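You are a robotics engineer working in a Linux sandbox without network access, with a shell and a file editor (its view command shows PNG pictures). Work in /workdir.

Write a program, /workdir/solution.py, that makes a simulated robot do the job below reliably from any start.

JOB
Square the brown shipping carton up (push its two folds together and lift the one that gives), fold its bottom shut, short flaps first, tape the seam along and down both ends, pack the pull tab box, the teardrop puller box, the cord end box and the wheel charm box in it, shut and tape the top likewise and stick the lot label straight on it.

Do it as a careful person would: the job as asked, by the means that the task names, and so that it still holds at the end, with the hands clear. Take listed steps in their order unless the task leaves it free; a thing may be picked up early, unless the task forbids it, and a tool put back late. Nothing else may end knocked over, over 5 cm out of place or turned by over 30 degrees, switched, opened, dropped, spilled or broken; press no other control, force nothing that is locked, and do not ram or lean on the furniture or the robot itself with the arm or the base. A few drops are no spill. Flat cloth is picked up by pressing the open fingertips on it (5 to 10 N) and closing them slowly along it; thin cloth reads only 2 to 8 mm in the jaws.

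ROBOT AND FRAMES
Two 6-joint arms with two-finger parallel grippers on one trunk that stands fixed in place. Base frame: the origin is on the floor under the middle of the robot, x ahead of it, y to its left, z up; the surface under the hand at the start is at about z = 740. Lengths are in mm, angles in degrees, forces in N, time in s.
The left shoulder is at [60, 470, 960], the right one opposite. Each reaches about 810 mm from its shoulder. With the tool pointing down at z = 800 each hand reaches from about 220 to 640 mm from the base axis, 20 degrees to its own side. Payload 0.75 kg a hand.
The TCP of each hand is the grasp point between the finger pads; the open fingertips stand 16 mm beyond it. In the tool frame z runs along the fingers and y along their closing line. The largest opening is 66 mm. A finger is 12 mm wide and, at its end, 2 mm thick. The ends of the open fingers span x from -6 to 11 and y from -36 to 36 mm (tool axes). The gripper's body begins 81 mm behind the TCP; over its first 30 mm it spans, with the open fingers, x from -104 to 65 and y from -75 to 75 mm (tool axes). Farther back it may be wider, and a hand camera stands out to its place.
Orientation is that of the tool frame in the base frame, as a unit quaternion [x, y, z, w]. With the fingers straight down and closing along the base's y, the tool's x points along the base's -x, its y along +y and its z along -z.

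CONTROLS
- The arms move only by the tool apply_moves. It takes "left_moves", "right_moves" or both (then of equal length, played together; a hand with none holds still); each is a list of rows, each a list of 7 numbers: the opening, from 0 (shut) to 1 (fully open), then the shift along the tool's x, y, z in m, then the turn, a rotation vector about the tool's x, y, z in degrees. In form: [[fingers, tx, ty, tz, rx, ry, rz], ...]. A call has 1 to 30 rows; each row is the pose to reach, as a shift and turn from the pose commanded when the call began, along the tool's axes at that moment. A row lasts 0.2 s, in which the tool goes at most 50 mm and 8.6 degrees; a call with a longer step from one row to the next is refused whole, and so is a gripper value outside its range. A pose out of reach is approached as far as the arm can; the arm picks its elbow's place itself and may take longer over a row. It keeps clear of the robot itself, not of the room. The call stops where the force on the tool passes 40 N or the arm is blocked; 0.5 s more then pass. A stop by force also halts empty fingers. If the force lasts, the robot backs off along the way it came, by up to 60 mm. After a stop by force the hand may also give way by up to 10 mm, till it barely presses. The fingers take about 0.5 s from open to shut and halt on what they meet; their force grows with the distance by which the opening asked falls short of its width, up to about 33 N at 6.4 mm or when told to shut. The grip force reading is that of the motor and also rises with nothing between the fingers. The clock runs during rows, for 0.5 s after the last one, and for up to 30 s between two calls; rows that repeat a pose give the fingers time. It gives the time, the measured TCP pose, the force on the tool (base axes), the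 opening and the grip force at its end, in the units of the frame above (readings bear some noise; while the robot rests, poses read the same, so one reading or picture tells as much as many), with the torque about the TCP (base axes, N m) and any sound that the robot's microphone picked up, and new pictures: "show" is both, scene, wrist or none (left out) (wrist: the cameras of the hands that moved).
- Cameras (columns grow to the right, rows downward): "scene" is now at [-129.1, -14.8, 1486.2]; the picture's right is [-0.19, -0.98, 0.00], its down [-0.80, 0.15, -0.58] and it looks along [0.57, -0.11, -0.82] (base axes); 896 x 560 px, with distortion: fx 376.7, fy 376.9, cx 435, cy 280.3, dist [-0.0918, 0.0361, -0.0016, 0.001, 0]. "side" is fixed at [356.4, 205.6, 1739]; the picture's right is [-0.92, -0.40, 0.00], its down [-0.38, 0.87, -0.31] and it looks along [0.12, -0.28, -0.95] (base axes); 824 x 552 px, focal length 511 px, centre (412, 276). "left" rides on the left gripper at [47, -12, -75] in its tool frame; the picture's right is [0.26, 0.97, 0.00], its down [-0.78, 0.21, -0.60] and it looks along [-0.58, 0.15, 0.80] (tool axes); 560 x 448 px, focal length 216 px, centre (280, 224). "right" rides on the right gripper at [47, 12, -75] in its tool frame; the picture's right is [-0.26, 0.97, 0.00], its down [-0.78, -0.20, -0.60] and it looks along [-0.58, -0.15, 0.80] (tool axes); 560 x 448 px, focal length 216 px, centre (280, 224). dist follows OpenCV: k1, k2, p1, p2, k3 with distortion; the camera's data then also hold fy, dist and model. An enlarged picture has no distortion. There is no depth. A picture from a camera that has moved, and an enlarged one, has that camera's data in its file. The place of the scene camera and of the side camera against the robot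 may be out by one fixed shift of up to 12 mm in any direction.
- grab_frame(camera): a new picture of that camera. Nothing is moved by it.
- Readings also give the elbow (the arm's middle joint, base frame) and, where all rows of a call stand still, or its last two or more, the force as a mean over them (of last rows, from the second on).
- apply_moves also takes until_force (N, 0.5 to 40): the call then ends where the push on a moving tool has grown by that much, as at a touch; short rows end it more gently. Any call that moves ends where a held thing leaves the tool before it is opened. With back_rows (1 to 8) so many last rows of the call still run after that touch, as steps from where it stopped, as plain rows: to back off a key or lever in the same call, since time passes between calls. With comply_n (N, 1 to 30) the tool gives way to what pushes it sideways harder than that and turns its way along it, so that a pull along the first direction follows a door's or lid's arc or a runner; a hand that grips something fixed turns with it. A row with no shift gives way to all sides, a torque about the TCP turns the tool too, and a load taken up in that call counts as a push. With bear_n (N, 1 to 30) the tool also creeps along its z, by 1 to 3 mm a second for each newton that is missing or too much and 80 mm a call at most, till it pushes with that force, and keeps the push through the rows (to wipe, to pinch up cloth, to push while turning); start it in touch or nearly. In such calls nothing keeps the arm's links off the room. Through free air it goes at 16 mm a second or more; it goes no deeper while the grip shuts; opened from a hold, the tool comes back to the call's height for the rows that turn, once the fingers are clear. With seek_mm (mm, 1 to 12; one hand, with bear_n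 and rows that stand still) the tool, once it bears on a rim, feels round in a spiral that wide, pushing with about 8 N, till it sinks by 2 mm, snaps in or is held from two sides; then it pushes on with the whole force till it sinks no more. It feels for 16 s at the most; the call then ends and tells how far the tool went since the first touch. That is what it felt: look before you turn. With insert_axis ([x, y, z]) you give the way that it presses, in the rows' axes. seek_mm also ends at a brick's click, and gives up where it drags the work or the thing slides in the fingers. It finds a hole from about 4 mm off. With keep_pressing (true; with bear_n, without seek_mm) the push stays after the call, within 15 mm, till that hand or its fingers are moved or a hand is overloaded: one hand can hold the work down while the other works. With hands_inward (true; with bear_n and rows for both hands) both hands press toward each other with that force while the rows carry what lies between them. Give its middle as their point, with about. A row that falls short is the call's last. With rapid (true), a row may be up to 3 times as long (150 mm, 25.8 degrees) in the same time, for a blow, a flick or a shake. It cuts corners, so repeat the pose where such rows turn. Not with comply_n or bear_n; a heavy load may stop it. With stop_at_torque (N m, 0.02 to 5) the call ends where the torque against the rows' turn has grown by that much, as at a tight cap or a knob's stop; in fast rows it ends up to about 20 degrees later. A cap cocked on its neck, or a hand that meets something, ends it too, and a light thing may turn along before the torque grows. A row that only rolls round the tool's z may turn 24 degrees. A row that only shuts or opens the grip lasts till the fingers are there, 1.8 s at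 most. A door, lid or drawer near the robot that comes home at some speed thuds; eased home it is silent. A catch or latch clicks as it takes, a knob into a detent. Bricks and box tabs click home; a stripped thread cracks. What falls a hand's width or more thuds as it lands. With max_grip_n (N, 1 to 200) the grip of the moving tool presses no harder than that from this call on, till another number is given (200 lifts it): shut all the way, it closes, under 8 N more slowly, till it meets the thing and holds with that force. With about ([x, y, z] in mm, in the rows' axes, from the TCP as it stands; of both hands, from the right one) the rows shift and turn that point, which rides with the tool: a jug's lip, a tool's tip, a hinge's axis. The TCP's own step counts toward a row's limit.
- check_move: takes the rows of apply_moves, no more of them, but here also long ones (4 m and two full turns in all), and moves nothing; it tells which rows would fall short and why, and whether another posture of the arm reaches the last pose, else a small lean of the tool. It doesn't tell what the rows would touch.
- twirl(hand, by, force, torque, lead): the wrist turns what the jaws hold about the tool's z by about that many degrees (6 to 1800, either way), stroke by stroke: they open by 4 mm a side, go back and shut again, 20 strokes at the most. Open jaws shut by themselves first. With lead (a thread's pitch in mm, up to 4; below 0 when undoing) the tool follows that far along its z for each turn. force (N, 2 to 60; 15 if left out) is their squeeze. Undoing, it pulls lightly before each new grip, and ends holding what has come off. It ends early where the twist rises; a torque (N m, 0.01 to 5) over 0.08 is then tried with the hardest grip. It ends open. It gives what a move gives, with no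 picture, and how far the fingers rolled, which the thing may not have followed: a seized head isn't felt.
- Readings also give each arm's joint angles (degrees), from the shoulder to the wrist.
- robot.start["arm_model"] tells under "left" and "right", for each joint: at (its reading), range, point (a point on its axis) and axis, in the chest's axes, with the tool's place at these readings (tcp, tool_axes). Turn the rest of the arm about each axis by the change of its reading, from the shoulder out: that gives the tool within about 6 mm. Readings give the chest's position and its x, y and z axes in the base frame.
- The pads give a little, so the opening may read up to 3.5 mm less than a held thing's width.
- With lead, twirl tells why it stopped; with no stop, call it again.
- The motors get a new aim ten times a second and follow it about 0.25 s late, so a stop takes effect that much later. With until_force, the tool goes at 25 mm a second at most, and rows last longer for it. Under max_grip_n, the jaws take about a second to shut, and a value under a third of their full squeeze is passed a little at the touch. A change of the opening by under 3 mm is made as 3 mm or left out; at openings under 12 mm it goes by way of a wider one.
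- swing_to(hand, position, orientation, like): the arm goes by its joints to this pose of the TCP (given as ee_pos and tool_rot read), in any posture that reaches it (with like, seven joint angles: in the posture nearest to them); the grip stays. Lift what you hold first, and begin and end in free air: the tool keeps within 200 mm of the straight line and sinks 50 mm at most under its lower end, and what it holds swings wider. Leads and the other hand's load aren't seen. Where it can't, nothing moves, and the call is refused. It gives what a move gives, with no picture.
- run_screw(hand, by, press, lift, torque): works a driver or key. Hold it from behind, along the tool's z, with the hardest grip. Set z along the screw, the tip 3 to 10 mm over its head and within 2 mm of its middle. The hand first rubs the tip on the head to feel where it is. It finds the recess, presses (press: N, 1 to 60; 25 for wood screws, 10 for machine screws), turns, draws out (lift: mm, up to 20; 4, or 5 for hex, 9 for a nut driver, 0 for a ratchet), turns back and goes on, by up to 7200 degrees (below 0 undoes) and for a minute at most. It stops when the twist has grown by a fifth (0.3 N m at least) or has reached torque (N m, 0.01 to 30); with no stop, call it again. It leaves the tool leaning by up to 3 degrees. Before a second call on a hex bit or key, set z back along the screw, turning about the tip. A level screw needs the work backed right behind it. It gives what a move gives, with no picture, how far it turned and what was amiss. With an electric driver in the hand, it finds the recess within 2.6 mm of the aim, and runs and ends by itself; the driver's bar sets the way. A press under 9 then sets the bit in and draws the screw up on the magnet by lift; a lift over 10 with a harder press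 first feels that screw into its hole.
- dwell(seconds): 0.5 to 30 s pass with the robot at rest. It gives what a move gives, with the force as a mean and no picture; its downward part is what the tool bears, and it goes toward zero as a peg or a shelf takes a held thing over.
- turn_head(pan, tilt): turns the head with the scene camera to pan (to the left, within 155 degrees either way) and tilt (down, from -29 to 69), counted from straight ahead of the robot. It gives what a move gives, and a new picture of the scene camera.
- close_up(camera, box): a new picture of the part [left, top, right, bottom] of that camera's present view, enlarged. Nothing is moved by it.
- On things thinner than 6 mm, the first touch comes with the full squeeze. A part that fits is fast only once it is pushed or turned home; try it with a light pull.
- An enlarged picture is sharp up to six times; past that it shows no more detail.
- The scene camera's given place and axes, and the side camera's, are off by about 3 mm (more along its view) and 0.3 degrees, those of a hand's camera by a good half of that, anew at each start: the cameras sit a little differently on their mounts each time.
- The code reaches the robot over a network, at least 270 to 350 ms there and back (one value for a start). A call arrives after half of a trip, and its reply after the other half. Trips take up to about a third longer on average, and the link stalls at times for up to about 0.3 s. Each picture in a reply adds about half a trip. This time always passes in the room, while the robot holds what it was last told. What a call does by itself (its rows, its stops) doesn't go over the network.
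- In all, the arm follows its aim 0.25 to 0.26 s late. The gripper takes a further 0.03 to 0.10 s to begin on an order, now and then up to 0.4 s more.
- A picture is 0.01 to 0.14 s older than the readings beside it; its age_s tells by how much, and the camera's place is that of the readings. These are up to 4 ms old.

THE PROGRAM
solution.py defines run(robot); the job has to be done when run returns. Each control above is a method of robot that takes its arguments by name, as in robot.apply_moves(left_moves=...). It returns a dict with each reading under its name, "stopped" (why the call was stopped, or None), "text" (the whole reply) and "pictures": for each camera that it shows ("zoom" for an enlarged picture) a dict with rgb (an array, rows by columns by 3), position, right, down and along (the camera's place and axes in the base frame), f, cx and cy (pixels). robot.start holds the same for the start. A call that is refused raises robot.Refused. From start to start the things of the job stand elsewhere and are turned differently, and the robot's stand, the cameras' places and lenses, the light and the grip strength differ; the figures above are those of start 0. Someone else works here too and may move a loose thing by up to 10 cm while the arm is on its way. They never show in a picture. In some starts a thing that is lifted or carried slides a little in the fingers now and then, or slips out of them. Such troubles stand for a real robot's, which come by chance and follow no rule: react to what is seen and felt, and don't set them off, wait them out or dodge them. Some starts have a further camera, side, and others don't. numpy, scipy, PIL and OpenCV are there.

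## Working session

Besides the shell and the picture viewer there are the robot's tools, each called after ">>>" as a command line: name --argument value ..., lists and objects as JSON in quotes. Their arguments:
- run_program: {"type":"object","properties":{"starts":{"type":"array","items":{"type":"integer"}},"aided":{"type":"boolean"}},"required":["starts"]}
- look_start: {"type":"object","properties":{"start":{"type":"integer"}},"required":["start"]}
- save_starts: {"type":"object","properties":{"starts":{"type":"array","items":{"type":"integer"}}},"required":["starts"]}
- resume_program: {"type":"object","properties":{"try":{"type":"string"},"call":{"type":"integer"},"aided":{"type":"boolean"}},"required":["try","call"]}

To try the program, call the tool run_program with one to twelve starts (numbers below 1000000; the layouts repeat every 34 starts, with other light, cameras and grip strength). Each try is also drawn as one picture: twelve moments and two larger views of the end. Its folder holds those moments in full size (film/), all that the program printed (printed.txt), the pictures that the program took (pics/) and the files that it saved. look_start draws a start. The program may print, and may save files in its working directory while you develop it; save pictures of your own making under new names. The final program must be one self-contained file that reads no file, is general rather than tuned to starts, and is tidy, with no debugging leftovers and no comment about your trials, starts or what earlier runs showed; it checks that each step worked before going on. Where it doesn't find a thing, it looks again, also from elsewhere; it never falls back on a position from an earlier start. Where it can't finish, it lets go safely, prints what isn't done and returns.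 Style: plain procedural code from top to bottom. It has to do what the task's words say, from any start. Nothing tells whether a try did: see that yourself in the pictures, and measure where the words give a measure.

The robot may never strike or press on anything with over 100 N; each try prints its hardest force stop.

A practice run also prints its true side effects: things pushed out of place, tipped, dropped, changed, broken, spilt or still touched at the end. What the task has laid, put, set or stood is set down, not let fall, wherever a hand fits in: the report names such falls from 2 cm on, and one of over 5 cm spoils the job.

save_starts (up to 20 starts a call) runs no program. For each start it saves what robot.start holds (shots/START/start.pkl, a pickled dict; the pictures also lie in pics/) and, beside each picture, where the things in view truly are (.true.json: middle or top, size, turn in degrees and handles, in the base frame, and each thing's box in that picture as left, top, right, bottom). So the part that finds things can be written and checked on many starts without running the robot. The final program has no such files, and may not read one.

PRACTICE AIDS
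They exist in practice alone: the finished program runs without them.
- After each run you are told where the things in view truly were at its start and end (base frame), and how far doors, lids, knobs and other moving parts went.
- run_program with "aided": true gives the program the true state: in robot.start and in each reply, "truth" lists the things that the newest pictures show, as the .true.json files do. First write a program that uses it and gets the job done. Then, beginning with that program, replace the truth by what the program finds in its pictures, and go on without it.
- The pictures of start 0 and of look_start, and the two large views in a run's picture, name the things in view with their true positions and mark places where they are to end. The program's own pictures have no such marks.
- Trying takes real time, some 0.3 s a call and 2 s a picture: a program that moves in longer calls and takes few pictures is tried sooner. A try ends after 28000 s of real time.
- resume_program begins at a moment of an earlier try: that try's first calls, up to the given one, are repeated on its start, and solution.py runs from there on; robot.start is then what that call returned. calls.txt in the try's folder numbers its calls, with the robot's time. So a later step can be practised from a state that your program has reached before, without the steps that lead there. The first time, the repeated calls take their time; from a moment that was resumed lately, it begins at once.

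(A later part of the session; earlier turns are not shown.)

>>> run_program --starts '[64,65,66,67,68,69,70,71,72,73,74,75]' --aided true

```text
start 64: the program ran to its end; ended at 1126 s after 680 calls; force stops 0; side effects: none; picture: runs/100_start64/film.png
truly, at the start (base frame, mm): brown shipping carton middle [435.0, -147.0, 742.0], turned -108.0 degrees; pull tab box middle [347.0, 94.0, 757.0], turned -113.0 degrees; brown shipping carton inside top [397.0, -134.0, 818.0], turned -108.0 degrees; teardrop puller box middle [312.0, 238.0, 757.0], turned 115.0 degrees; cord end box middle [504.0, 85.0, 757.0], turned -108.0 degrees; wheel charm box middle [469.0, 199.0, 757.0], turned -174.0 degrees; lot label middle [599.0, 164.0, 815.0], turned -85.0 degrees; brown shipping carton left bottom flap middle [370.0, -89.0, 748.0], turned to 0.0 degrees (shut 90.0, open 0.0); brown shipping carton left wall middle [446.0, -113.0, 748.0], turned to 2.0 degrees (shut 90.0, open 0.0); brown shipping carton front bottom flap middle [355.0, -121.0, 742.0], turned to 0.0 degrees (shut 90.0, open 0.0); brown shipping carton left top flap middle [522.0, -138.0, 748.0], turned to 0.0 degrees (shut 90.0, open 0.0); brown shipping carton front top flap middle [515.0, -172.0, 742.0], turned to 0.0 degrees (shut 90.0, open 0.0); brown shipping carton back bottom flap middle [309.0, -263.0, 751.0], turned to 0.0 degrees (shut 90.0, open 0.0); brown shipping carton back wall middle [389.0, -289.0, 751.0], turned to 178.0 degrees (shut 90.0, open 0.0); brown shipping carton back top flap middle [469.0, -315.0, 751.0], turned to 0.0 degrees (shut 90.0, open 0.0); label feeder middle [625.0, 167.0, 777.0], turned -85.0 degrees
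truly, at the end (base frame, mm): brown shipping carton middle [312.0, -115.0, 861.0], turned -72.0 degrees; pull tab box middle [375.0, 288.0, 757.0], turned -90.0 degrees; brown shipping carton inside top [385.0, -92.0, 901.0], turned -72.0 degrees; teardrop puller box middle [292.0, 291.0, 757.0], turned -90.0 degrees; cord end box middle [377.0, 406.0, 757.0], turned -90.0 degrees; wheel charm box middle [292.0, 411.0, 757.0], turned -90.0 degrees; lot label middle [599.0, 164.0, 815.0], turned -85.0 degrees; brown shipping carton left bottom flap middle [363.0, -20.0, 903.0], turned to 90.0 degrees (shut 90.0, open 0.0); brown shipping carton back bottom flap middle [421.0, -78.0, 907.0], turned to 90.3 degrees (shut 90.0, open 0.0); brown shipping carton left wall middle [351.0, 16.0, 861.0], turned to 90.8 degrees (shut 90.0, open 0.0); brown shipping carton back wall middle [458.0, -66.0, 861.0], turned to 89.2 degrees (shut 90.0, open 0.0); brown shipping carton front bottom flap middle [348.0, -103.0, 907.0], turned to 90.1 degrees (shut 90.0, open 0.0); brown shipping carton right bottom flap middle [407.0, -161.0, 903.0], turned to 90.2 degrees (shut 90.0, open 0.0); brown shipping carton left top flap middle [351.0, 16.0, 782.0], turned to 0.0 degrees (shut 90.0, open 0.0); brown shipping carton back top flap middle [457.0, -66.0, 778.0], turned to 1.7 degrees (shut 90.0, open 0.0); red tape gun middle [489.0, -533.0, 769.0], turned -2.0 degrees
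truly, parts that move: brown shipping carton left bottom flap turns from 90 (shut) to 0 (open) degrees: 0 at the start, 0 to 91.7 on the way, 90 at the end; brown shipping carton left wall turns from 90 (shut) to 0 (open) degrees: 2 at the start, 2 to 110.1 on the way, 90.8 at the end; brown shipping carton front bottom flap turns from 90 (shut) to 0 (open) degrees: 0 at the start, -1.5 to 90.3 on the way, 90.1 at the end; brown shipping carton left top flap turns from 90 (shut) to 0 (open) degrees: 0 at the start, 0 to 0 on the way, 0 at the end; brown shipping carton front top flap turns from 90 (shut) to 0 (open) degrees: 0 at the start, -1.4 to 1.4 on the way, -1 at the end; brown shipping carton back bottom flap turns from 90 (shut) to 0 (open) degrees: 0 at the start, -8.2 to 90.3 on the way, 90.3 at the end; brown shipping carton back wall turns from 90 (shut) to 0 (open) degrees: 178 at the start, 45.4 to 178 on the way, 89.2 at the end; brown shipping carton back top flap turns from 90 (shut) to 0 (open) degrees: 0 at the start, 0 to 3.4 on the way, 1.7 at the end
TROUBLE the tape did not stick on an end wall ['attempt:1691', 'tape_up:1415', 'tape_seam:1390', 'tape_wall:1345', 'require:350']

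start 65: the program ran to its end; ended at 1410 s after 893 calls; force stops 0; side effects: none; picture: runs/100_start65/film.png
truly, at the start (base frame, mm): brown shipping carton middle [412.0, -223.0, 742.0], turned -83.0 degrees; pull tab box middle [300.0, -25.0, 757.0], turned -100.0 degrees; brown shipping carton inside top [373.0, -228.0, 818.0], turned -83.0 degrees; teardrop puller box middle [358.0, 130.0, 757.0], turned -71.0 degrees; cord end box middle [484.0, 3.0, 757.0], turned 174.0 degrees; wheel charm box middle [478.0, 149.0, 757.0], turned 11.0 degrees; lot label middle [604.0, 65.0, 815.0], turned -90.0 degrees; brown shipping carton left wall middle [408.0, -188.0, 748.0], turned to 2.0 degrees (shut 90.0, open 0.0); brown shipping carton left bottom flap middle [329.0, -198.0, 748.0], turned to 0.0 degrees (shut 90.0, open 0.0); brown shipping carton front bottom flap middle [329.0, -234.0, 742.0], turned to 0.0 degrees (shut 90.0, open 0.0); brown shipping carton left top flap middle [487.0, -178.0, 748.0], turned to 0.0 degrees (shut 90.0, open 0.0); brown shipping carton front top flap middle [496.0, -213.0, 742.0], turned to 0.0 degrees (shut 90.0, open 0.0); brown shipping carton back wall middle [431.0, -372.0, 751.0], turned to 178.0 degrees (shut 90.0, open 0.0); brown shipping carton back bottom flap middle [348.0, -382.0, 751.0], turned to 0.0 degrees (shut 90.0, open 0.0); brown shipping carton back top flap middle [514.0, -361.0, 751.0], turned to 0.0 degrees (shut 90.0, open 0.0); label feeder middle [630.0, 65.0, 777.0], turned -90.0 degrees
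truly, at the end (base frame, mm): brown shipping carton middle [454.0, -121.0, 787.0], turned -84.0 degrees; pull tab box middle [379.0, -71.0, 764.0], turned 9.0 degrees; teardrop puller box middle [382.0, -137.0, 760.0], turned 6.0 degrees; cord end box middle [374.0, -69.0, 798.0], turned -174.0 degrees; wheel charm box middle [383.0, -135.0, 794.0], turned 5.0 degrees; lot label middle [410.0, -138.0, 835.0], turned -173.0 degrees; red tape gun middle [455.0, -587.0, 769.0], turned 12.0 degrees; brown shipping carton right top flap middle [385.0, -205.0, 829.0], turned to 90.0 degrees (shut 90.0, open 0.0); brown shipping carton right wall middle [390.0, -243.0, 787.0], turned to 88.4 degrees (shut 90.0, open 0.0)
truly, parts that move: brown shipping carton left wall turns from 90 (shut) to 0 (open) degrees: 2 at the start, 2 to 112.1 on the way, 88.4 at the end; brown shipping carton left bottom flap turns from 90 (shut) to 0 (open) degrees: 0 at the start, 0 to 90 on the way, 89.7 at the end; brown shipping carton front bottom flap turns from 90 (shut) to 0 (open) degrees: 0 at the start, -0.6 to 90.4 on the way, 90 at the end; brown shipping carton left top flap turns from 90 (shut) to 0 (open) degrees: 0 at the start, 0 to 92.6 on the way, 89.9 at the end; brown shipping carton front top flap turns from 90 (shut) to 0 (open) degrees: 0 at the start, -1.2 to 90.3 on the way, 90.3 at the end; brown shipping carton back wall turns from 90 (shut) to 0 (open) degrees: 178 at the start, 45 to 178 on the way, 91.6 at the end; brown shipping carton back bottom flap turns from 90 (shut) to 0 (open) degrees: 0 at the start, -9.1 to 90.4 on the way, 90 at the end; brown shipping carton back top flap turns from 90 (shut) to 0 (open) degrees: 0 at the start, -1.7 to 90.3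 on the way, 89.9 at the end

start 66: the program ran to its end; ended at 494 s after 298 calls; force stops 2, the hardest at 49 N; side effects: none; picture: runs/100_start66/film.png
truly, at the start (base frame, mm): brown shipping carton middle [436.0, -245.0, 742.0], turned -69.0 degrees; pull tab box middle [361.0, -3.0, 757.0], turned -96.0 degrees; brown shipping carton inside top [399.0, -260.0, 818.0], turned -69.0 degrees; teardrop puller box middle [321.0, 102.0, 757.0], turned 6.0 degrees; cord end box middle [487.0, 15.0, 757.0], turned 165.0 degrees; wheel charm box middle [456.0, 157.0, 757.0], turned -148.0 degrees; lot label middle [592.0, 46.0, 815.0], turned -84.0 degrees; brown shipping carton left bottom flap middle [349.0, -242.0, 748.0], turned to 0.0 degrees (shut 90.0, open 0.0); brown shipping carton left wall middle [423.0, -212.0, 748.0], turned to 2.0 degrees (shut 90.0, open 0.0); brown shipping carton front bottom flap middle [358.0, -276.0, 742.0], turned to 0.0 degrees (shut 90.0, open 0.0); brown shipping carton left top flap middle [498.0, -183.0, 748.0], turned to 0.0 degrees (shut 90.0, open 0.0); brown shipping carton front top flap middle [514.0, -214.0, 742.0], turned to 0.0 degrees (shut 90.0, open 0.0); brown shipping carton back bottom flap middle [413.0, -415.0, 751.0], turned to 0.0 degrees (shut 90.0, open 0.0); brown shipping carton back wall middle [491.0, -385.0, 751.0], turned to 178.0 degrees (shut 90.0, open 0.0); brown shipping carton back top flap middle [569.0, -354.0, 751.0], turned to 0.0 degrees (shut 90.0, open 0.0); label feeder middle [618.0, 49.0, 777.0], turned -84.0 degrees
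truly, at the end (base frame, mm): brown shipping carton middle [513.0, -175.0, 742.0], turned -126.0 degrees; pull tab box middle [443.0, 293.0, 757.0], turned -89.0 degrees; brown shipping carton inside top [481.0, -152.0, 819.0], turned -126.0 degrees; teardrop puller box middle [366.0, 294.0, 757.0], turned -89.0 degrees; cord end box middle [522.0, 291.0, 757.0], turned 90.0 degrees; wheel charm box middle [288.0, 299.0, 757.0], turned -89.0 degrees; lot label middle [592.0, 46.0, 815.0], turned -84.0 degrees; brown shipping carton back bottom flap middle [448.0, -123.0, 897.0], turned to -1.3 degrees (shut 90.0, open 0.0); brown shipping carton back wall middle [516.0, -172.0, 896.0], turned to 88.5 degrees (shut 90.0, open 0.0); brown shipping carton back top flap middle [584.0, -221.0, 895.0], turned to 0.0 degrees (shut 90.0, open 0.0); brown shipping carton right wall middle [449.0, -264.0, 819.0], turned to 91.5 degrees (shut 90.0, open 0.0); brown shipping carton right bottom flap middle [384.0, -217.0, 819.0], turned to -0.0 degrees (shut 90.0, open 0.0); brown shipping carton left bottom flap middle [515.0, -37.0, 819.0], turned to 1.1 degrees (shut 90.0, open 0.0); brown shipping carton right top flap middle [514.0, -311.0, 818.0], turned to -0.0 degrees (shut 90.0, open 0.0); brown shipping carton left wall middle [581.0, -83.0, 819.0], turned to 91.5 degrees (shut 90.0, open 0.0); brown shipping carton front bottom flap middle [445.0, -126.0, 742.0], turned to -0.6 degrees (shut 90.0, open 0.0)
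truly, parts that move: brown shipping carton left bottom flap turns from 90 (shut) to 0 (open) degrees: 0 at the start, 0 to 5.2 on the way, 1.1 at the end; brown shipping carton left wall turns from 90 (shut) to 0 (open) degrees: 2 at the start, 2 to 109.6 on the way, 91.5 at the end; brown shipping carton front bottom flap turns from 90 (shut) to 0 (open) degrees: 0 at the start, -2 to 0.3 on the way, -0.6 at the end; brown shipping carton left top flap turns from 90 (shut) to 0 (open) degrees: 0 at the start, 0 to 0 on the way, 0 at the end; brown shipping carton front top flap turns from 90 (shut) to 0 (open) degrees: 0 at the start, 0 to 1 on the way, 1 at the end; brown shipping carton back bottom flap turns from 90 (shut) to 0 (open) degrees: 0 at the start, -2.1 to 0 on the way, -1.3 at the end; brown shipping carton back wall turns from 90 (shut) to 0 (open) degrees: 178 at the start, 45 to 178 on the way, 88.5 at the end; brown shipping carton back top flap turns from 90 (shut) to 0 (open) degrees: 0 at the start, 0 to 0 on the way, 0 at the end
TROUBLE stopped in row 9 (right hand): the force on the tool passed its limit at 42 N (the reading ['attempt:1691', 'square_carton:2148', 'go:302', 'move:298', 'send:526', 'send:267']

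start 67: the program ran to its end; ended at 1456 s after 860 calls; force stops 0; side effects: none; picture: runs/100_start67/film.png
truly, at the start (base frame, mm): pull tab box middle [356.0, 87.0, 757.0], turned 104.0 degrees; brown shipping carton inside top [458.0, -188.0, 818.0], turned -94.0 degrees; teardrop puller box middle [341.0, 199.0, 757.0], turned 162.0 degrees; cord end box middle [495.0, 25.0, 757.0], turned -69.0 degrees; wheel charm box middle [509.0, 210.0, 757.0], turned 111.0 degrees; lot label middle [622.0, 102.0, 815.0], turned -94.0 degrees; brown shipping carton left bottom flap middle [421.0, -151.0, 748.0], turned to 0.0 degrees (shut 90.0, open 0.0); brown shipping carton front bottom flap middle [414.0, -185.0, 742.0], turned to 0.0 degrees (shut 90.0, open 0.0); brown shipping carton left wall middle [500.0, -156.0, 748.0], turned to 2.0 degrees (shut 90.0, open 0.0); brown shipping carton back bottom flap middle [404.0, -335.0, 751.0], turned to 0.0 degrees (shut 90.0, open 0.0); brown shipping carton left top flap middle [580.0, -161.0, 748.0], turned to 0.0 degrees (shut 90.0, open 0.0); brown shipping carton back wall middle [488.0, -341.0, 751.0], turned to 178.0 degrees (shut 90.0, open 0.0); brown shipping carton front top flap middle [582.0, -197.0, 742.0], turned to 0.0 degrees (shut 90.0, open 0.0); brown shipping carton back top flap middle [571.0, -346.0, 751.0], turned to 0.0 degrees (shut 90.0, open 0.0); carton leaflet middle [783.0, -205.0, 873.0], turned -90.0 degrees; label feeder middle [648.0, 100.0, 777.0], turned -94.0 degrees
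truly, at the end (base frame, mm): brown shipping carton middle [454.0, -65.0, 787.0], turned -70.0 degrees; pull tab box middle [367.0, -31.0, 764.0], turned -160.0 degrees; teardrop puller box middle [387.0, -93.0, 760.0], turned -162.0 degrees; cord end box middle [365.0, -29.0, 798.0], turned 19.0 degrees; wheel charm box middle [385.0, -92.0, 794.0], turned -161.0 degrees; lot label middle [411.0, -83.0, 835.0], turned -160.0 degrees; red tape gun middle [487.0, -537.0, 769.0], turned 18.0 degrees
truly, parts that move: brown shipping carton left bottom flap turns from 90 (shut) to 0 (open) degrees: 0 at the start, 0 to 90 on the way, 89.7 at the end; brown shipping carton front bottom flap turns from 90 (shut) to 0 (open) degrees: 0 at the start, -0.5 to 90.3 on the way, 90 at the end; brown shipping carton left wall turns from 90 (shut) to 0 (open) degrees: 2 at the start, 2 to 134.6 on the way, 89.6 at the end; brown shipping carton back bottom flap turns from 90 (shut) to 0 (open) degrees: 0 at the start, -9 to 90.3 on the way, 90 at the end; brown shipping carton left top flap turns from 90 (shut) to 0 (open) degrees: 0 at the start, 0 to 90.2 on the way, 89.9 at the end; brown shipping carton back wall turns from 90 (shut) to 0 (open) degrees: 178 at the start, 45 to 178 on the way, 90.4 at the end; brown shipping carton front top flap turns from 90 (shut) to 0 (open) degrees: 0 at the start, -0.6 to 90.3 on the way, 90.3 at the end; brown shipping carton back top flap turns from 90 (shut) to 0 (open) degrees: 0 at the start, -1.7 to 90.3 on the way, 90 at the end

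start 68: the program ran to its end; ended at 1542 s after 931 calls; force stops 0; side effects: none; picture: runs/100_start68/film.png
truly, at the start (base frame, mm): pull tab box middle [416.0, 33.0, 757.0], turned -2.0 degrees; brown shipping carton inside top [486.0, -168.0, 818.0], turned -94.0 degrees; teardrop puller box middle [402.0, 156.0, 757.0], turned -176.0 degrees; cord end box middle [527.0, 40.0, 757.0], turned -67.0 degrees; wheel charm box middle [536.0, 160.0, 757.0], turned 7.0 degrees; lot label middle [645.0, 87.0, 815.0], turned -95.0 degrees; brown shipping carton left bottom flap middle [448.0, -130.0, 748.0], turned to 0.0 degrees (shut 90.0, open 0.0); brown shipping carton front bottom flap middle [442.0, -165.0, 742.0], turned to 0.0 degrees (shut 90.0, open 0.0); brown shipping carton back bottom flap middle [431.0, -314.0, 751.0], turned to 0.0 degrees (shut 90.0, open 0.0); brown shipping carton left wall middle [528.0, -136.0, 748.0], turned to 2.0 degrees (shut 90.0, open 0.0); brown shipping carton back wall middle [514.0, -320.0, 751.0], turned to 178.0 degrees (shut 90.0, open 0.0); brown shipping carton left top flap middle [608.0, -142.0, 748.0], turned to 0.0 degrees (shut 90.0, open 0.0); brown shipping carton front top flap middle [609.0, -177.0, 742.0], turned to 0.0 degrees (shut 90.0, open 0.0); label feeder middle [671.0, 84.0, 777.0], turned -95.0 degrees; brown shipping carton back top flap middle [598.0, -326.0, 751.0], turned to 0.0 degrees (shut 90.0, open 0.0)
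truly, at the end (base frame, mm): brown shipping carton middle [455.0, -61.0, 787.0], turned -71.0 degrees; pull tab box middle [362.0, -25.0, 764.0], turned 17.0 degrees; teardrop puller box middle [384.0, -85.0, 760.0], turned -163.0 degrees; cord end box middle [358.0, -25.0, 798.0], turned 16.0 degrees; wheel charm box middle [381.0, -88.0, 794.0], turned 17.0 degrees; lot label middle [410.0, -77.0, 835.0], turned -160.0 degrees; red tape gun middle [483.0, -498.0, 769.0], turned 7.0 degrees
truly, parts that move: brown shipping carton left bottom flap turns from 90 (shut) to 0 (open) degrees: 0 at the start, 0 to 90 on the way, 89.7 at the end; brown shipping carton front bottom flap turns from 90 (shut) to 0 (open) degrees: 0 at the start, -1.4 to 90.3 on the way, 90 at the end; brown shipping carton back bottom flap turns from 90 (shut) to 0 (open) degrees: 0 at the start, -8.9 to 90.3 on the way, 90 at the end; brown shipping carton left wall turns from 90 (shut) to 0 (open) degrees: 2 at the start, 2 to 111 on the way, 89.8 at the end; brown shipping carton back wall turns from 90 (shut) to 0 (open) degrees: 178 at the start, 45 to 178 on the way, 90.2 at the end; brown shipping carton left top flap turns from 90 (shut) to 0 (open) degrees: 0 at the start, 0 to 90 on the way, 89.9 at the end; brown shipping carton front top flap turns from 90 (shut) to 0 (open) degrees: 0 at the start, -0.5 to 90.3 on the way, 90.2 at the end; brown shipping carton back top flap turns from 90 (shut) to 0 (open) degrees: 0 at the start, -2.5 to 90.3 on the way, 90 at the end

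start 69: the program ran to its end; ended at 854 s after 521 calls; force stops 3, the hardest at 40 N; side effects: none; picture: runs/100_start69/film.png
truly, at the start (base frame, mm): brown shipping carton middle [424.0, -117.0, 742.0], turned -65.0 degrees; pull tab box middle [371.0, 111.0, 757.0], turned 29.0 degrees; brown shipping carton inside top [388.0, -134.0, 818.0], turned -65.0 degrees; teardrop puller box middle [426.0, 251.0, 757.0], turned 34.0 degrees; cord end box middle [487.0, 95.0, 757.0], turned 179.0 degrees; wheel charm box middle [551.0, 195.0, 757.0], turned 112.0 degrees; lot label middle [654.0, 119.0, 815.0], turned -78.0 degrees; brown shipping carton left bottom flap middle [337.0, -119.0, 748.0], turned to 0.0 degrees (shut 90.0, open 0.0); brown shipping carton front bottom flap middle [348.0, -152.0, 742.0], turned to 0.0 degrees (shut 90.0, open 0.0); brown shipping carton left wall middle [409.0, -85.0, 748.0], turned to 2.0 degrees (shut 90.0, open 0.0); label feeder middle [679.0, 125.0, 777.0], turned -78.0 degrees; brown shipping carton left top flap middle [482.0, -51.0, 748.0], turned to 0.0 degrees (shut 90.0, open 0.0); brown shipping carton back bottom flap middle [413.0, -288.0, 751.0], turned to 0.0 degrees (shut 90.0, open 0.0); brown shipping carton front top flap middle [500.0, -81.0, 742.0], turned to 0.0 degrees (shut 90.0, open 0.0); brown shipping carton back wall middle [488.0, -252.0, 751.0], turned to 178.0 degrees (shut 90.0, open 0.0); brown shipping carton back top flap middle [564.0, -216.0, 751.0], turned to 0.0 degrees (shut 90.0, open 0.0)
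truly, at the end (base frame, mm): brown shipping carton middle [453.0, 56.0, 895.0], turned -86.0 degrees; pull tab box middle [397.0, 292.0, 757.0], turned -90.0 degrees; brown shipping carton inside top [493.0, 59.0, 819.0], turned -86.0 degrees; teardrop puller box middle [319.0, 295.0, 757.0], turned 91.0 degrees; cord end box middle [393.0, 411.0, 757.0], turned 90.0 degrees; wheel charm box middle [317.0, 420.0, 757.0], turned 90.0 degrees; lot label middle [654.0, 119.0, 815.0], turned -78.0 degrees; brown shipping carton left wall middle [447.0, 165.0, 818.0], turned to 87.5 degrees (shut 90.0, open 0.0); brown shipping carton right wall middle [461.0, -58.0, 818.0], turned to 87.5 degrees (shut 90.0, open 0.0); brown shipping carton right top flap middle [381.0, -64.0, 819.0], turned to -1.0 degrees (shut 90.0, open 0.0); brown shipping carton left top flap middle [367.0, 159.0, 818.0], turned to 1.3 degrees (shut 90.0, open 0.0); brown shipping carton front top flap middle [370.0, 51.0, 894.0], turned to 1.2 degrees (shut 90.0, open 0.0); brown shipping carton left bottom flap middle [491.0, 129.0, 820.0], turned to 89.8 degrees (shut 90.0, open 0.0); brown shipping carton right bottom flap middle [500.0, -18.0, 817.0], turned to 89.8 degrees (shut 90.0, open 0.0); brown shipping carton front bottom flap middle [499.0, 59.0, 857.0], turned to 90.1 degrees (shut 90.0, open 0.0); brown shipping carton back bottom flap middle [499.0, 53.0, 780.0], turned to 90.1 degrees (shut 90.0, open 0.0)
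truly, parts that move: brown shipping carton left bottom flap turns from 90 (shut) to 0 (open) degrees: 0 at the start, -0.2 to 90 on the way, 89.8 at the end; brown shipping carton front bottom flap turns from 90 (shut) to 0 (open) degrees: 0 at the start, -0.6 to 90.3 on the way, 90.1 at the end; brown shipping carton left wall turns from 90 (shut) to 0 (open) degrees: 2 at the start, 2 to 112.9 on the way, 87.5 at the end; brown shipping carton left top flap turns from 90 (shut) to 0 (open) degrees: 0 at the start, -0.1 to 1.4 on the way, 1.3 at the end; brown shipping carton back bottom flap turns from 90 (shut) to 0 (open) degrees: 0 at the start, -7.4 to 90.3 on the way, 90.1 at the end; brown shipping carton front top flap turns from 90 (shut) to 0 (open) degrees: 0 at the start, -0.2 to 1.5 on the way, 1.2 at the end; brown shipping carton back wall turns from 90 (shut) to 0 (open) degrees: 178 at the start, 45 to 178 on the way, 92.5 at the end; brown shipping carton back top flap turns from 90 (shut) to 0 (open) degrees: 0 at the start, -0.2 to 6.2 on the way, 2.2 at the end
TROUBLE stopped in row 5 (left hand): the force on the tool passed its limit at 40 N (the readings ['attempt:1691', 'turn_over:1488', 'take_carton:1472', 'both:1462', 'move:298', 'send:526']

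start 70: the program ran to its end; ended at 1537 s after 924 calls; force stops 1, the hardest at 40 N; side effects: none; picture: runs/100_start70/film.png
truly, at the start (base frame, mm): brown shipping carton middle [468.0, -109.0, 742.0], turned -87.0 degrees; pull tab box middle [315.0, 72.0, 757.0], turned -138.0 degrees; brown shipping carton inside top [428.0, -111.0, 818.0], turned -87.0 degrees; teardrop puller box middle [348.0, 219.0, 757.0], turned 128.0 degrees; cord end box middle [469.0, 131.0, 757.0], turned 65.0 degrees; wheel charm box middle [507.0, 257.0, 757.0], turned 115.0 degrees; lot label middle [592.0, 98.0, 815.0], turned -74.0 degrees; brown shipping carton left bottom flap middle [386.0, -78.0, 748.0], turned to 0.0 degrees (shut 90.0, open 0.0); brown shipping carton front bottom flap middle [384.0, -113.0, 742.0], turned to 0.0 degrees (shut 90.0, open 0.0); brown shipping carton left wall middle [466.0, -73.0, 748.0], turned to 2.0 degrees (shut 90.0, open 0.0); brown shipping carton back bottom flap middle [393.0, -263.0, 751.0], turned to 0.0 degrees (shut 90.0, open 0.0); brown shipping carton left top flap middle [546.0, -69.0, 748.0], turned to 0.0 degrees (shut 90.0, open 0.0); brown shipping carton back wall middle [476.0, -258.0, 751.0], turned to 178.0 degrees (shut 90.0, open 0.0); brown shipping carton front top flap middle [552.0, -104.0, 742.0], turned to 0.0 degrees (shut 90.0, open 0.0); brown shipping carton back top flap middle [560.0, -253.0, 751.0], turned to 0.0 degrees (shut 90.0, open 0.0); label feeder middle [617.0, 105.0, 777.0], turned -74.0 degrees
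truly, at the end (base frame, mm): brown shipping carton middle [459.0, -101.0, 787.0], turned -83.0 degrees; pull tab box middle [375.0, -48.0, 764.0], turned 8.0 degrees; teardrop puller box middle [388.0, -114.0, 760.0], turned -176.0 degrees; cord end box middle [376.0, -46.0, 798.0], turned -175.0 degrees; wheel charm box middle [383.0, -113.0, 794.0], turned -176.0 degrees; lot label middle [414.0, -109.0, 835.0], turned -172.0 degrees; red tape gun middle [462.0, -447.0, 769.0], turned 17.0 degrees; brown shipping carton right wall middle [397.0, -221.0, 787.0], turned to 90.5 degrees (shut 90.0, open 0.0); brown shipping carton right top flap middle [393.0, -183.0, 829.0], turned to 89.9 degrees (shut 90.0, open 0.0)
truly, parts that move: brown shipping carton left bottom flap turns from 90 (shut) to 0 (open) degrees: 0 at the start, 0 to 90 on the way, 89.7 at the end; brown shipping carton front bottom flap turns from 90 (shut) to 0 (open) degrees: 0 at the start, -1.9 to 90.3 on the way, 90 at the end; brown shipping carton left wall turns from 90 (shut) to 0 (open) degrees: 2 at the start, 2 to 109.6 on the way, 90.5 at the end; brown shipping carton back bottom flap turns from 90 (shut) to 0 (open) degrees: 0 at the start, -7.8 to 90.3 on the way, 90 at the end; brown shipping carton left top flap turns from 90 (shut) to 0 (open) degrees: 0 at the start, 0 to 93.3 on the way, 89.9 at the end; brown shipping carton back wall turns from 90 (shut) to 0 (open) degrees: 178 at the start, 45.3 to 178 on the way, 89.5 at the end; brown shipping carton front top flap turns from 90 (shut) to 0 (open) degrees: 0 at the start, -0.2 to 90.3 on the way, 90.2 at the end; brown shipping carton back top flap turns from 90 (shut) to 0 (open) degrees: 0 at the start, -2.5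 to 90.3 on the way, 89.9 at the end

start 71: the program ran to its end; ended at 1364 s after 845 calls; force stops 0; side effects: none; picture: runs/100_start71/film.png
truly, at the start (base frame, mm): pull tab box middle [393.0, 129.0, 757.0], turned 162.0 degrees; brown shipping carton inside top [430.0, -90.0, 818.0], turned -90.0 degrees; teardrop puller box middle [397.0, 244.0, 757.0], turned -89.0 degrees; cord end box middle [537.0, 119.0, 757.0], turned -111.0 degrees; wheel charm box middle [540.0, 250.0, 757.0], turned 169.0 degrees; lot label middle [654.0, 165.0, 815.0], turned -90.0 degrees; brown shipping carton left bottom flap middle [390.0, -55.0, 748.0], turned to 0.0 degrees (shut 90.0, open 0.0); brown shipping carton front bottom flap middle [386.0, -90.0, 742.0], turned to 0.0 degrees (shut 90.0, open 0.0); brown shipping carton left wall middle [470.0, -55.0, 748.0], turned to 2.0 degrees (shut 90.0, open 0.0); brown shipping carton back bottom flap middle [386.0, -240.0, 751.0], turned to 0.0 degrees (shut 90.0, open 0.0); brown shipping carton back wall middle [470.0, -240.0, 751.0], turned to 178.0 degrees (shut 90.0, open 0.0); brown shipping carton right bottom flap middle [390.0, -275.0, 744.0], turned to -0.0 degrees (shut 90.0, open 0.0); brown shipping carton left top flap middle [550.0, -55.0, 748.0], turned to 0.0 degrees (shut 90.0, open 0.0); brown shipping carton front top flap middle [554.0, -90.0, 742.0], turned to 0.0 degrees (shut 90.0, open 0.0); label feeder middle [680.0, 165.0, 777.0], turned -90.0 degrees; brown shipping carton back top flap middle [554.0, -240.0, 751.0], turned to 0.0 degrees (shut 90.0, open 0.0)
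truly, at the end (base frame, mm): brown shipping carton middle [451.0, -68.0, 787.0], turned -70.0 degrees; pull tab box middle [361.0, -34.0, 764.0], turned -160.0 degrees; teardrop puller box middle [381.0, -97.0, 760.0], turned 19.0 degrees; cord end box middle [357.0, -34.0, 798.0], turned 18.0 degrees; wheel charm box middle [381.0, -96.0, 794.0], turned -162.0 degrees; lot label middle [412.0, -92.0, 835.0], turned -159.0 degrees; red tape gun middle [508.0, -486.0, 769.0], turned 11.0 degrees
truly, parts that move: brown shipping carton left bottom flap turns from 90 (shut) to 0 (open) degrees: 0 at the start, 0 to 90 on the way, 89.7 at the end; brown shipping carton front bottom flap turns from 90 (shut) to 0 (open) degrees: 0 at the start, -1.5 to 90.3 on the way, 90 at the end; brown shipping carton left wall turns from 90 (shut) to 0 (open) degrees: 2 at the start, 2 to 135 on the way, 90.7 at the end; brown shipping carton back bottom flap turns from 90 (shut) to 0 (open) degrees: 0 at the start, -8.9 to 90.3 on the way, 90 at the end; brown shipping carton back wall turns from 90 (shut) to 0 (open) degrees: 178 at the start, 45 to 178 on the way, 89.3 at the end; brown shipping carton right bottom flap turns from 90 (shut) to 0 (open) degrees: -0 at the start, -0 to 149.9 on the way, 89.7 at the end; brown shipping carton left top flap turns from 90 (shut) to 0 (open) degrees: 0 at the start, 0 to 91.7 on the way, 89.9 at the end; brown shipping carton front top flap turns from 90 (shut) to 0 (open) degrees: 0 at the start, -0.3 to 90.3 on the way, 90.3 at the end

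start 72: the program ran to its end; ended at 1455 s after 880 calls; force stops 2, the hardest at 40 N; side effects: none; picture: runs/100_start72/film.png
truly, at the start (base frame, mm): brown shipping carton middle [439.0, -120.0, 742.0], turned -90.0 degrees; pull tab box middle [327.0, 118.0, 757.0], turned 171.0 degrees; brown shipping carton inside top [399.0, -120.0, 818.0], turned -90.0 degrees; teardrop puller box middle [356.0, 240.0, 757.0], turned 120.0 degrees; cord end box middle [472.0, 71.0, 757.0], turned 19.0 degrees; wheel charm box middle [484.0, 258.0, 757.0], turned -24.0 degrees; lot label middle [587.0, 167.0, 815.0], turned -90.0 degrees; brown shipping carton left bottom flap middle [359.0, -84.0, 748.0], turned to 0.0 degrees (shut 90.0, open 0.0); brown shipping carton front bottom flap middle [355.0, -119.0, 742.0], turned to 0.0 degrees (shut 90.0, open 0.0); brown shipping carton left wall middle [439.0, -85.0, 748.0], turned to 2.0 degrees (shut 90.0, open 0.0); label feeder middle [613.0, 167.0, 777.0], turned -90.0 degrees; brown shipping carton back bottom flap middle [354.0, -269.0, 751.0], turned to 0.0 degrees (shut 90.0, open 0.0); brown shipping carton left top flap middle [519.0, -86.0, 748.0], turned to 0.0 degrees (shut 90.0, open 0.0); brown shipping carton back wall middle [437.0, -270.0, 751.0], turned to 178.0 degrees (shut 90.0, open 0.0); brown shipping carton front top flap middle [523.0, -121.0, 742.0], turned to 0.0 degrees (shut 90.0, open 0.0); brown shipping carton back top flap middle [521.0, -271.0, 751.0], turned to 0.0 degrees (shut 90.0, open 0.0)
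truly, at the end (base frame, mm): brown shipping carton middle [454.0, -59.0, 787.0], turned -70.0 degrees; pull tab box middle [368.0, -23.0, 764.0], turned -160.0 degrees; brown shipping carton inside top [382.0, -85.0, 748.0], turned -70.0 degrees; teardrop puller box middle [387.0, -85.0, 760.0], turned -162.0 degrees; cord end box middle [362.0, -21.0, 798.0], turned 19.0 degrees; wheel charm box middle [383.0, -86.0, 794.0], turned 19.0 degrees; lot label middle [412.0, -80.0, 835.0], turned -160.0 degrees; red tape gun middle [439.0, -493.0, 769.0], turned 8.0 degrees
truly, parts that move: brown shipping carton left bottom flap turns from 90 (shut) to 0 (open) degrees: 0 at the start, 0 to 90.1 on the way, 89.7 at the end; brown shipping carton front bottom flap turns from 90 (shut) to 0 (open) degrees: 0 at the start, -1.5 to 90.3 on the way, 90 at the end; brown shipping carton left wall turns from 90 (shut) to 0 (open) degrees: 2 at the start, 2 to 134.3 on the way, 89.6 at the end; brown shipping carton back bottom flap turns from 90 (shut) to 0 (open) degrees: 0 at the start, -8.3 to 90.3 on the way, 90 at the end; brown shipping carton left top flap turns from 90 (shut) to 0 (open) degrees: 0 at the start, 0 to 90.9 on the way, 89.9 at the end; brown shipping carton back wall turns from 90 (shut) to 0 (open) degrees: 178 at the start, 45 to 178 on the way, 90.4 at the end; brown shipping carton front top flap turns from 90 (shut) to 0 (open) degrees: 0 at the start, 0 to 90.3 on the way, 90.2 at the end; brown shipping carton back top flap turns from 90 (shut) to 0 (open) degrees: 0 at the start, -1.5 to 90.3 on the way, 90 at the end

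start 73: the program ran to its end; ended at 1422 s after 902 calls; force stops 0; side effects: none; picture: runs/100_start73/film.png
truly, at the start (base frame, mm): brown shipping carton middle [339.0, -191.0, 742.0], turned -52.0 degrees; pull tab box middle [335.0, 48.0, 757.0], turned -3.0 degrees; brown shipping carton inside top [307.0, -215.0, 818.0], turned -52.0 degrees; teardrop puller box middle [306.0, 149.0, 757.0], turned -74.0 degrees; cord end box middle [457.0, 86.0, 757.0], turned 179.0 degrees; wheel charm box middle [434.0, 183.0, 757.0], turned -87.0 degrees; lot label middle [554.0, 115.0, 815.0], turned -90.0 degrees; brown shipping carton left wall middle [317.0, -163.0, 748.0], turned to 2.0 degrees (shut 90.0, open 0.0); brown shipping carton left top flap middle [381.0, -114.0, 748.0], turned to 0.0 degrees (shut 90.0, open 0.0); brown shipping carton front top flap middle [405.0, -140.0, 742.0], turned to 0.0 degrees (shut 90.0, open 0.0); brown shipping carton left bottom flap middle [254.0, -212.0, 748.0], turned to 0.0 degrees (shut 90.0, open 0.0); brown shipping carton front bottom flap middle [272.0, -242.0, 742.0], turned to 0.0 degrees (shut 90.0, open 0.0); brown shipping carton back wall middle [430.0, -310.0, 751.0], turned to 178.0 degrees (shut 90.0, open 0.0); brown shipping carton back top flap middle [497.0, -258.0, 751.0], turned to 0.0 degrees (shut 90.0, open 0.0); brown shipping carton back bottom flap middle [364.0, -361.0, 751.0], turned to 0.0 degrees (shut 90.0, open 0.0); label feeder middle [580.0, 115.0, 777.0], turned -90.0 degrees
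truly, at the end (base frame, mm): brown shipping carton middle [457.0, -69.0, 787.0], turned -69.0 degrees; pull tab box middle [366.0, -33.0, 764.0], turned 19.0 degrees; teardrop puller box middle [388.0, -95.0, 760.0], turned 19.0 degrees; cord end box middle [363.0, -32.0, 798.0], turned -160.0 degrees; wheel charm box middle [389.0, -94.0, 794.0], turned 17.0 degrees; lot label middle [414.0, -86.0, 835.0], turned -159.0 degrees; red tape gun middle [407.0, -578.0, 769.0], turned 24.0 degrees
truly, parts that move: brown shipping carton left wall turns from 90 (shut) to 0 (open) degrees: 2 at the start, 2 to 133.7 on the way, 91 at the end; brown shipping carton left top flap turns from 90 (shut) to 0 (open) degrees: 0 at the start, 0 to 90 on the way, 89.9 at the end; brown shipping carton front top flap turns from 90 (shut) to 0 (open) degrees: 0 at the start, -1.8 to 90.3 on the way, 90.3 at the end; brown shipping carton left bottom flap turns from 90 (shut) to 0 (open) degrees: 0 at the start, 0 to 91.2 on the way, 89.7 at the end; brown shipping carton front bottom flap turns from 90 (shut) to 0 (open) degrees: 0 at the start, -0.1 to 90.3 on the way, 90 at the end; brown shipping carton back wall turns from 90 (shut) to 0 (open) degrees: 178 at the start, 45 to 178 on the way, 89 at the end; brown shipping carton back top flap turns from 90 (shut) to 0 (open) degrees: 0 at the start, -2.4 to 90.3 on the way, 89.9 at the end; brown shipping carton back bottom flap turns from 90 (shut) to 0 (open) degrees: 0 at the start, -7.3 to 90.3 on the way, 90 at the end

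start 74: the program ran to its end; ended at 1400 s after 873 calls; force stops 0; side effects: none; picture: runs/100_start74/film.png
truly, at the start (base frame, mm): brown shipping carton middle [370.0, -240.0, 742.0], turned -90.0 degrees; pull tab box middle [265.0, -31.0, 757.0], turned 176.0 degrees; brown shipping carton inside top [330.0, -240.0, 818.0], turned -90.0 degrees; teardrop puller box middle [265.0, 91.0, 757.0], turned -38.0 degrees; cord end box middle [458.0, -63.0, 757.0], turned 121.0 degrees; wheel charm box middle [423.0, 71.0, 757.0], turned -21.0 degrees; lot label middle [554.0, 15.0, 815.0], turned -90.0 degrees; brown shipping carton back wall middle [370.0, -390.0, 751.0], turned to 178.0 degrees (shut 90.0, open 0.0); brown shipping carton back top flap middle [454.0, -390.0, 751.0], turned to 0.0 degrees (shut 90.0, open 0.0); brown shipping carton front top flap middle [454.0, -240.0, 742.0], turned to 0.0 degrees (shut 90.0, open 0.0); brown shipping carton back bottom flap middle [286.0, -390.0, 751.0], turned to 0.0 degrees (shut 90.0, open 0.0); brown shipping carton left wall middle [370.0, -205.0, 748.0], turned to 2.0 degrees (shut 90.0, open 0.0); brown shipping carton left top flap middle [450.0, -205.0, 748.0], turned to 0.0 degrees (shut 90.0, open 0.0); brown shipping carton front bottom flap middle [286.0, -240.0, 742.0], turned to 0.0 degrees (shut 90.0, open 0.0); brown shipping carton left bottom flap middle [290.0, -205.0, 748.0], turned to 0.0 degrees (shut 90.0, open 0.0); carton leaflet middle [740.0, -345.0, 873.0], turned -90.0 degrees
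truly, at the end (base frame, mm): brown shipping carton middle [458.0, -173.0, 787.0], turned -84.0 degrees; pull tab box middle [381.0, -119.0, 764.0], turned 6.0 degrees; brown shipping carton inside top [382.0, -181.0, 748.0], turned -84.0 degrees; teardrop puller box middle [386.0, -185.0, 760.0], turned 7.0 degrees; cord end box middle [377.0, -118.0, 798.0], turned 7.0 degrees; wheel charm box middle [387.0, -185.0, 794.0], turned 6.0 degrees; lot label middle [414.0, -186.0, 835.0], turned -173.0 degrees; red tape gun middle [408.0, -637.0, 769.0], turned 11.0 degrees; brown shipping carton right top flap middle [390.0, -255.0, 829.0], turned to 89.9 degrees (shut 90.0, open 0.0); brown shipping carton right wall middle [394.0, -293.0, 787.0], turned to 89.5 degrees (shut 90.0, open 0.0); brown shipping carton back top flap middle [344.0, -187.0, 833.0], turned to 89.9 degrees (shut 90.0, open 0.0); brown shipping carton back wall middle [306.0, -191.0, 787.0], turned to 90.5 degrees (shut 90.0, open 0.0); brown shipping carton right bottom flap middle [390.0, -255.0, 745.0], turned to 89.7 degrees (shut 90.0, open 0.0); brown shipping carton front top flap middle [420.0, -177.0, 833.0], turned to 90.2 degrees (shut 90.0, open 0.0)
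truly, parts that move: brown shipping carton back wall turns from 90 (shut) to 0 (open) degrees: 178 at the start, 45 to 178 on the way, 90.5 at the end; brown shipping carton back top flap turns from 90 (shut) to 0 (open) degrees: 0 at the start, -1.6 to 90.3 on the way, 89.9 at the end; brown shipping carton front top flap turns from 90 (shut) to 0 (open) degrees: 0 at the start, 0 to 90.3 on the way, 90.2 at the end; brown shipping carton back bottom flap turns from 90 (shut) to 0 (open) degrees: 0 at the start, -9 to 90.3 on the way, 90 at the end; brown shipping carton left wall turns from 90 (shut) to 0 (open) degrees: 2 at the start, 2 to 134.1 on the way, 89.5 at the end; brown shipping carton left top flap turns from 90 (shut) to 0 (open) degrees: 0 at the start, 0 to 90 on the way, 89.9 at the end; brown shipping carton front bottom flap turns from 90 (shut) to 0 (open) degrees: 0 at the start, -1.5 to 90.3 on the way, 90 at the end; brown shipping carton left bottom flap turns from 90 (shut) to 0 (open) degrees: 0 at the start, 0 to 90 on the way, 89.7 at the end

start 75: the program ran to its end; ended at 1621 s after 1013 calls; force stops 0; side effects: none; picture: runs/100_start75/film.png
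truly, at the start (base frame, mm): brown shipping carton middle [398.0, -153.0, 742.0], turned -88.0 degrees; pull tab box middle [299.0, 46.0, 757.0], turned 104.0 degrees; brown shipping carton inside top [358.0, -154.0, 818.0], turned -88.0 degrees; teardrop puller box middle [347.0, 200.0, 757.0], turned 77.0 degrees; cord end box middle [428.0, 30.0, 757.0], turned 150.0 degrees; wheel charm box middle [456.0, 200.0, 757.0], turned 15.0 degrees; lot label middle [575.0, 96.0, 815.0], turned -77.0 degrees; brown shipping carton left bottom flap middle [317.0, -121.0, 748.0], turned to 0.0 degrees (shut 90.0, open 0.0); brown shipping carton left wall middle [397.0, -117.0, 748.0], turned to 2.0 degrees (shut 90.0, open 0.0); brown shipping carton front bottom flap middle [314.0, -156.0, 742.0], turned to 0.0 degrees (shut 90.0, open 0.0); brown shipping carton left top flap middle [477.0, -114.0, 748.0], turned to 0.0 degrees (shut 90.0, open 0.0); brown shipping carton front top flap middle [482.0, -149.0, 742.0], turned to 0.0 degrees (shut 90.0, open 0.0); brown shipping carton back bottom flap middle [320.0, -306.0, 751.0], turned to 0.0 degrees (shut 90.0, open 0.0); brown shipping carton back wall middle [404.0, -302.0, 751.0], turned to 178.0 degrees (shut 90.0, open 0.0); brown shipping carton back top flap middle [488.0, -299.0, 751.0], turned to 0.0 degrees (shut 90.0, open 0.0); label feeder middle [601.0, 102.0, 777.0], turned -77.0 degrees
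truly, at the end (base frame, mm): brown shipping carton middle [456.0, -103.0, 787.0], turned -84.0 degrees; pull tab box middle [381.0, -53.0, 764.0], turned -175.0 degrees; brown shipping carton inside top [380.0, -112.0, 748.0], turned -84.0 degrees; teardrop puller box middle [383.0, -119.0, 760.0], turned -173.0 degrees; cord end box middle [375.0, -50.0, 798.0], turned -176.0 degrees; wheel charm box middle [385.0, -117.0, 794.0], turned 6.0 degrees; lot label middle [414.0, -117.0, 835.0], turned -173.0 degrees; red tape gun middle [443.0, -492.0, 769.0], turned 19.0 degrees; brown shipping carton right wall middle [392.0, -224.0, 787.0], turned to 89.1 degrees (shut 90.0, open 0.0); brown shipping carton right top flap middle [387.0, -186.0, 829.0], turned to 89.9 degrees (shut 90.0, open 0.0)
truly, parts that move: brown shipping carton left bottom flap turns from 90 (shut) to 0 (open) degrees: 0 at the start, 0 to 90.1 on the way, 89.7 at the end; brown shipping carton left wall turns from 90 (shut) to 0 (open) degrees: 2 at the start, 2 to 134.9 on the way, 89.1 at the end; brown shipping carton front bottom flap turns from 90 (shut) to 0 (open) degrees: 0 at the start, -0.4 to 90.4 on the way, 90 at the end; brown shipping carton left top flap turns from 90 (shut) to 0 (open) degrees: 0 at the start, 0 to 94.5 on the way, 89.9 at the end; brown shipping carton front top flap turns from 90 (shut) to 0 (open) degrees: 0 at the start, -1.3 to 90.3 on the way, 90.2 at the end; brown shipping carton back bottom flap turns from 90 (shut) to 0 (open) degrees: 0 at the start, -9 to 90.4 on the way, 90 at the end; brown shipping carton back wall turns from 90 (shut) to 0 (open) degrees: 178 at the start, 45 to 178 on the way, 90.9 at the end; brown shipping carton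 back top flap turns from 90 (shut) to 0 (open) degrees: 0 at the start, -1.5 to 90.3 on the way, 89.9 at the end
```

```bash
cd /workdir; grep -E "Trying|TROUBLE|held up|ALL DONE|\] stuck|healed|skew" runs/100*/out.txt | cut -c9-230
```

```text
_start64/out.txt:[595] skew 0 -151.0 -0.4
_start64/out.txt:Trying again, as the tape did not stick on an end wall.
_start64/out.txt:[793] skew 0 -154.4 -0.4
_start64/out.txt:Trying again, as the tape did not stick on an end wall.
_start64/out.txt:[996] skew 0 -155.5 -0.4
_start64/out.txt:TROUBLE Trouble('the tape did not stick on an end wall') ['run:2230', 'attempt:2266', 'attempt:1691', 'tape_up:1415', 'tape_seam:1390', 'tape_wall:1345', 'require:350']
_start65/out.txt:[586] skew 0 -159.9 -2.7
_start65/out.txt:[1127] skew 0 -167.4 -2.7
_start65/out.txt:[1399] stuck [ -5.5  26.7 835. ] yaw 1.2 0 [835. 836.] w 13.0
_start65/out.txt:[1407] ALL DONE
_start66/out.txt:Trying again, as the carton does not look as it should.
_start66/out.txt:Trying again, as stopped in row 10 (right hand): the force on the tool passed its limit at 49 N (the readings are from after the stop); the commanded pose is now the measured one.
_start66/out.txt:TROUBLE Trouble('stopped in row 9 (right hand): the force on the tool passed its limit at 42 N (the readings are from after the stop); the commanded pose is now the measured one') ['run:2221', 'attempt:226
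_start67/out.txt:[600] skew 0 -165.7 0.7
_start67/out.txt:[1182] skew 0 -162.9 0.7
_start67/out.txt:[1442] stuck [ -2.1  30.3 835. ] yaw 0.1 0 [835. 836.] w 13.0
_start67/out.txt:[1452] ALL DONE
_start68/out.txt:Trying again, as the teardrop puller box slipped out of the hand.
_start68/out.txt:[678] skew 0 -163.1 -4.0
_start68/out.txt:[1265] skew 0 -163.8 -4.0
_start68/out.txt:[1529] stuck [  1.7  31.5 835. ] yaw 0.5 0 [835. 835.] w 12.9
_start68/out.txt:[1539] ALL DONE
_start69/out.txt:[634] skew 0 -167.4 -0.5
_start69/out.txt:Trying again, as stopped in row 7 (right hand): the force on the tool passed its limit at 40 N (the readings are from after the stop); the commanded pose is now the measured one.
_start69/out.txt:Trying again, as stopped in row 5 (left hand): the force on the tool passed its limit at 40 N (the readings are from after the stop); the commanded pose is now the measured one.
_start69/out.txt:TROUBLE Trouble('stopped in row 5 (left hand): the force on the tool passed its limit at 40 N (the readings are from after the stop); the commanded pose is now the measured one') ['run:2234', 'attempt:2266
_start70/out.txt:[650] skew 0 -159.1 -0.9
_start70/out.txt:[1242] skew 0 -163.3 -0.9
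_start70/out.txt:[1525] stuck [ -2.4  32.8 835. ] yaw 1.3 0 [835. 836.] w 13.3
_start70/out.txt:[1534] ALL DONE
_start71/out.txt:[561] skew 0 -162.4 -3.3
_start71/out.txt:[1116] skew 0 -166.6 -3.3
_start71/out.txt:[1351] stuck [ -7.9  31.5 835. ] yaw 0.8 0 [835. 835.] w 12.9
_start71/out.txt:[1360] ALL DONE
_start72/out.txt:[618] skew 0 -154.0 -0.7
_start72/out.txt:[1182] skew 0 -161.9 -0.7
_start72/out.txt:[1442] stuck [ -3.3  30.1 835. ] yaw 0.4 0 [835. 836.] w 13.2
_start72/out.txt:[1452] ALL DONE
_start73/out.txt:[618] skew 0 -165.2 0.8
_start73/out.txt:[1162] skew 0 -167.2 0.8
_start73/out.txt:[1410] stuck [ -3.7  29.  835. ] yaw 0.4 0 [835. 836.] w 13.2
_start73/out.txt:[1419] ALL DONE
_start74/out.txt:[566] skew 0 -153.2 2.4
_start74/out.txt:[1122] skew 0 -166.8 2.4
_start74/out.txt:[1388] stuck [ -6.9  31.8 835. ] yaw 1.2 0 [835. 836.] w 13.0
_start74/out.txt:[1397] ALL DONE
_start75/out.txt:[595] skew 0 -158.5 2.1
_start75/out.txt:Trying again, as the tape did not stick on an end wall.
_start75/out.txt:[779] skew 0 -160.6 2.1
_start75/out.txt:[1341] skew 0 -167.5 2.1
_start75/out.txt:[1609] stuck [ -8.6  31.3 835. ] yaw 0.8 0 [835. 836.] w 13.0
_start75/out.txt:[1618] ALL DONE
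```

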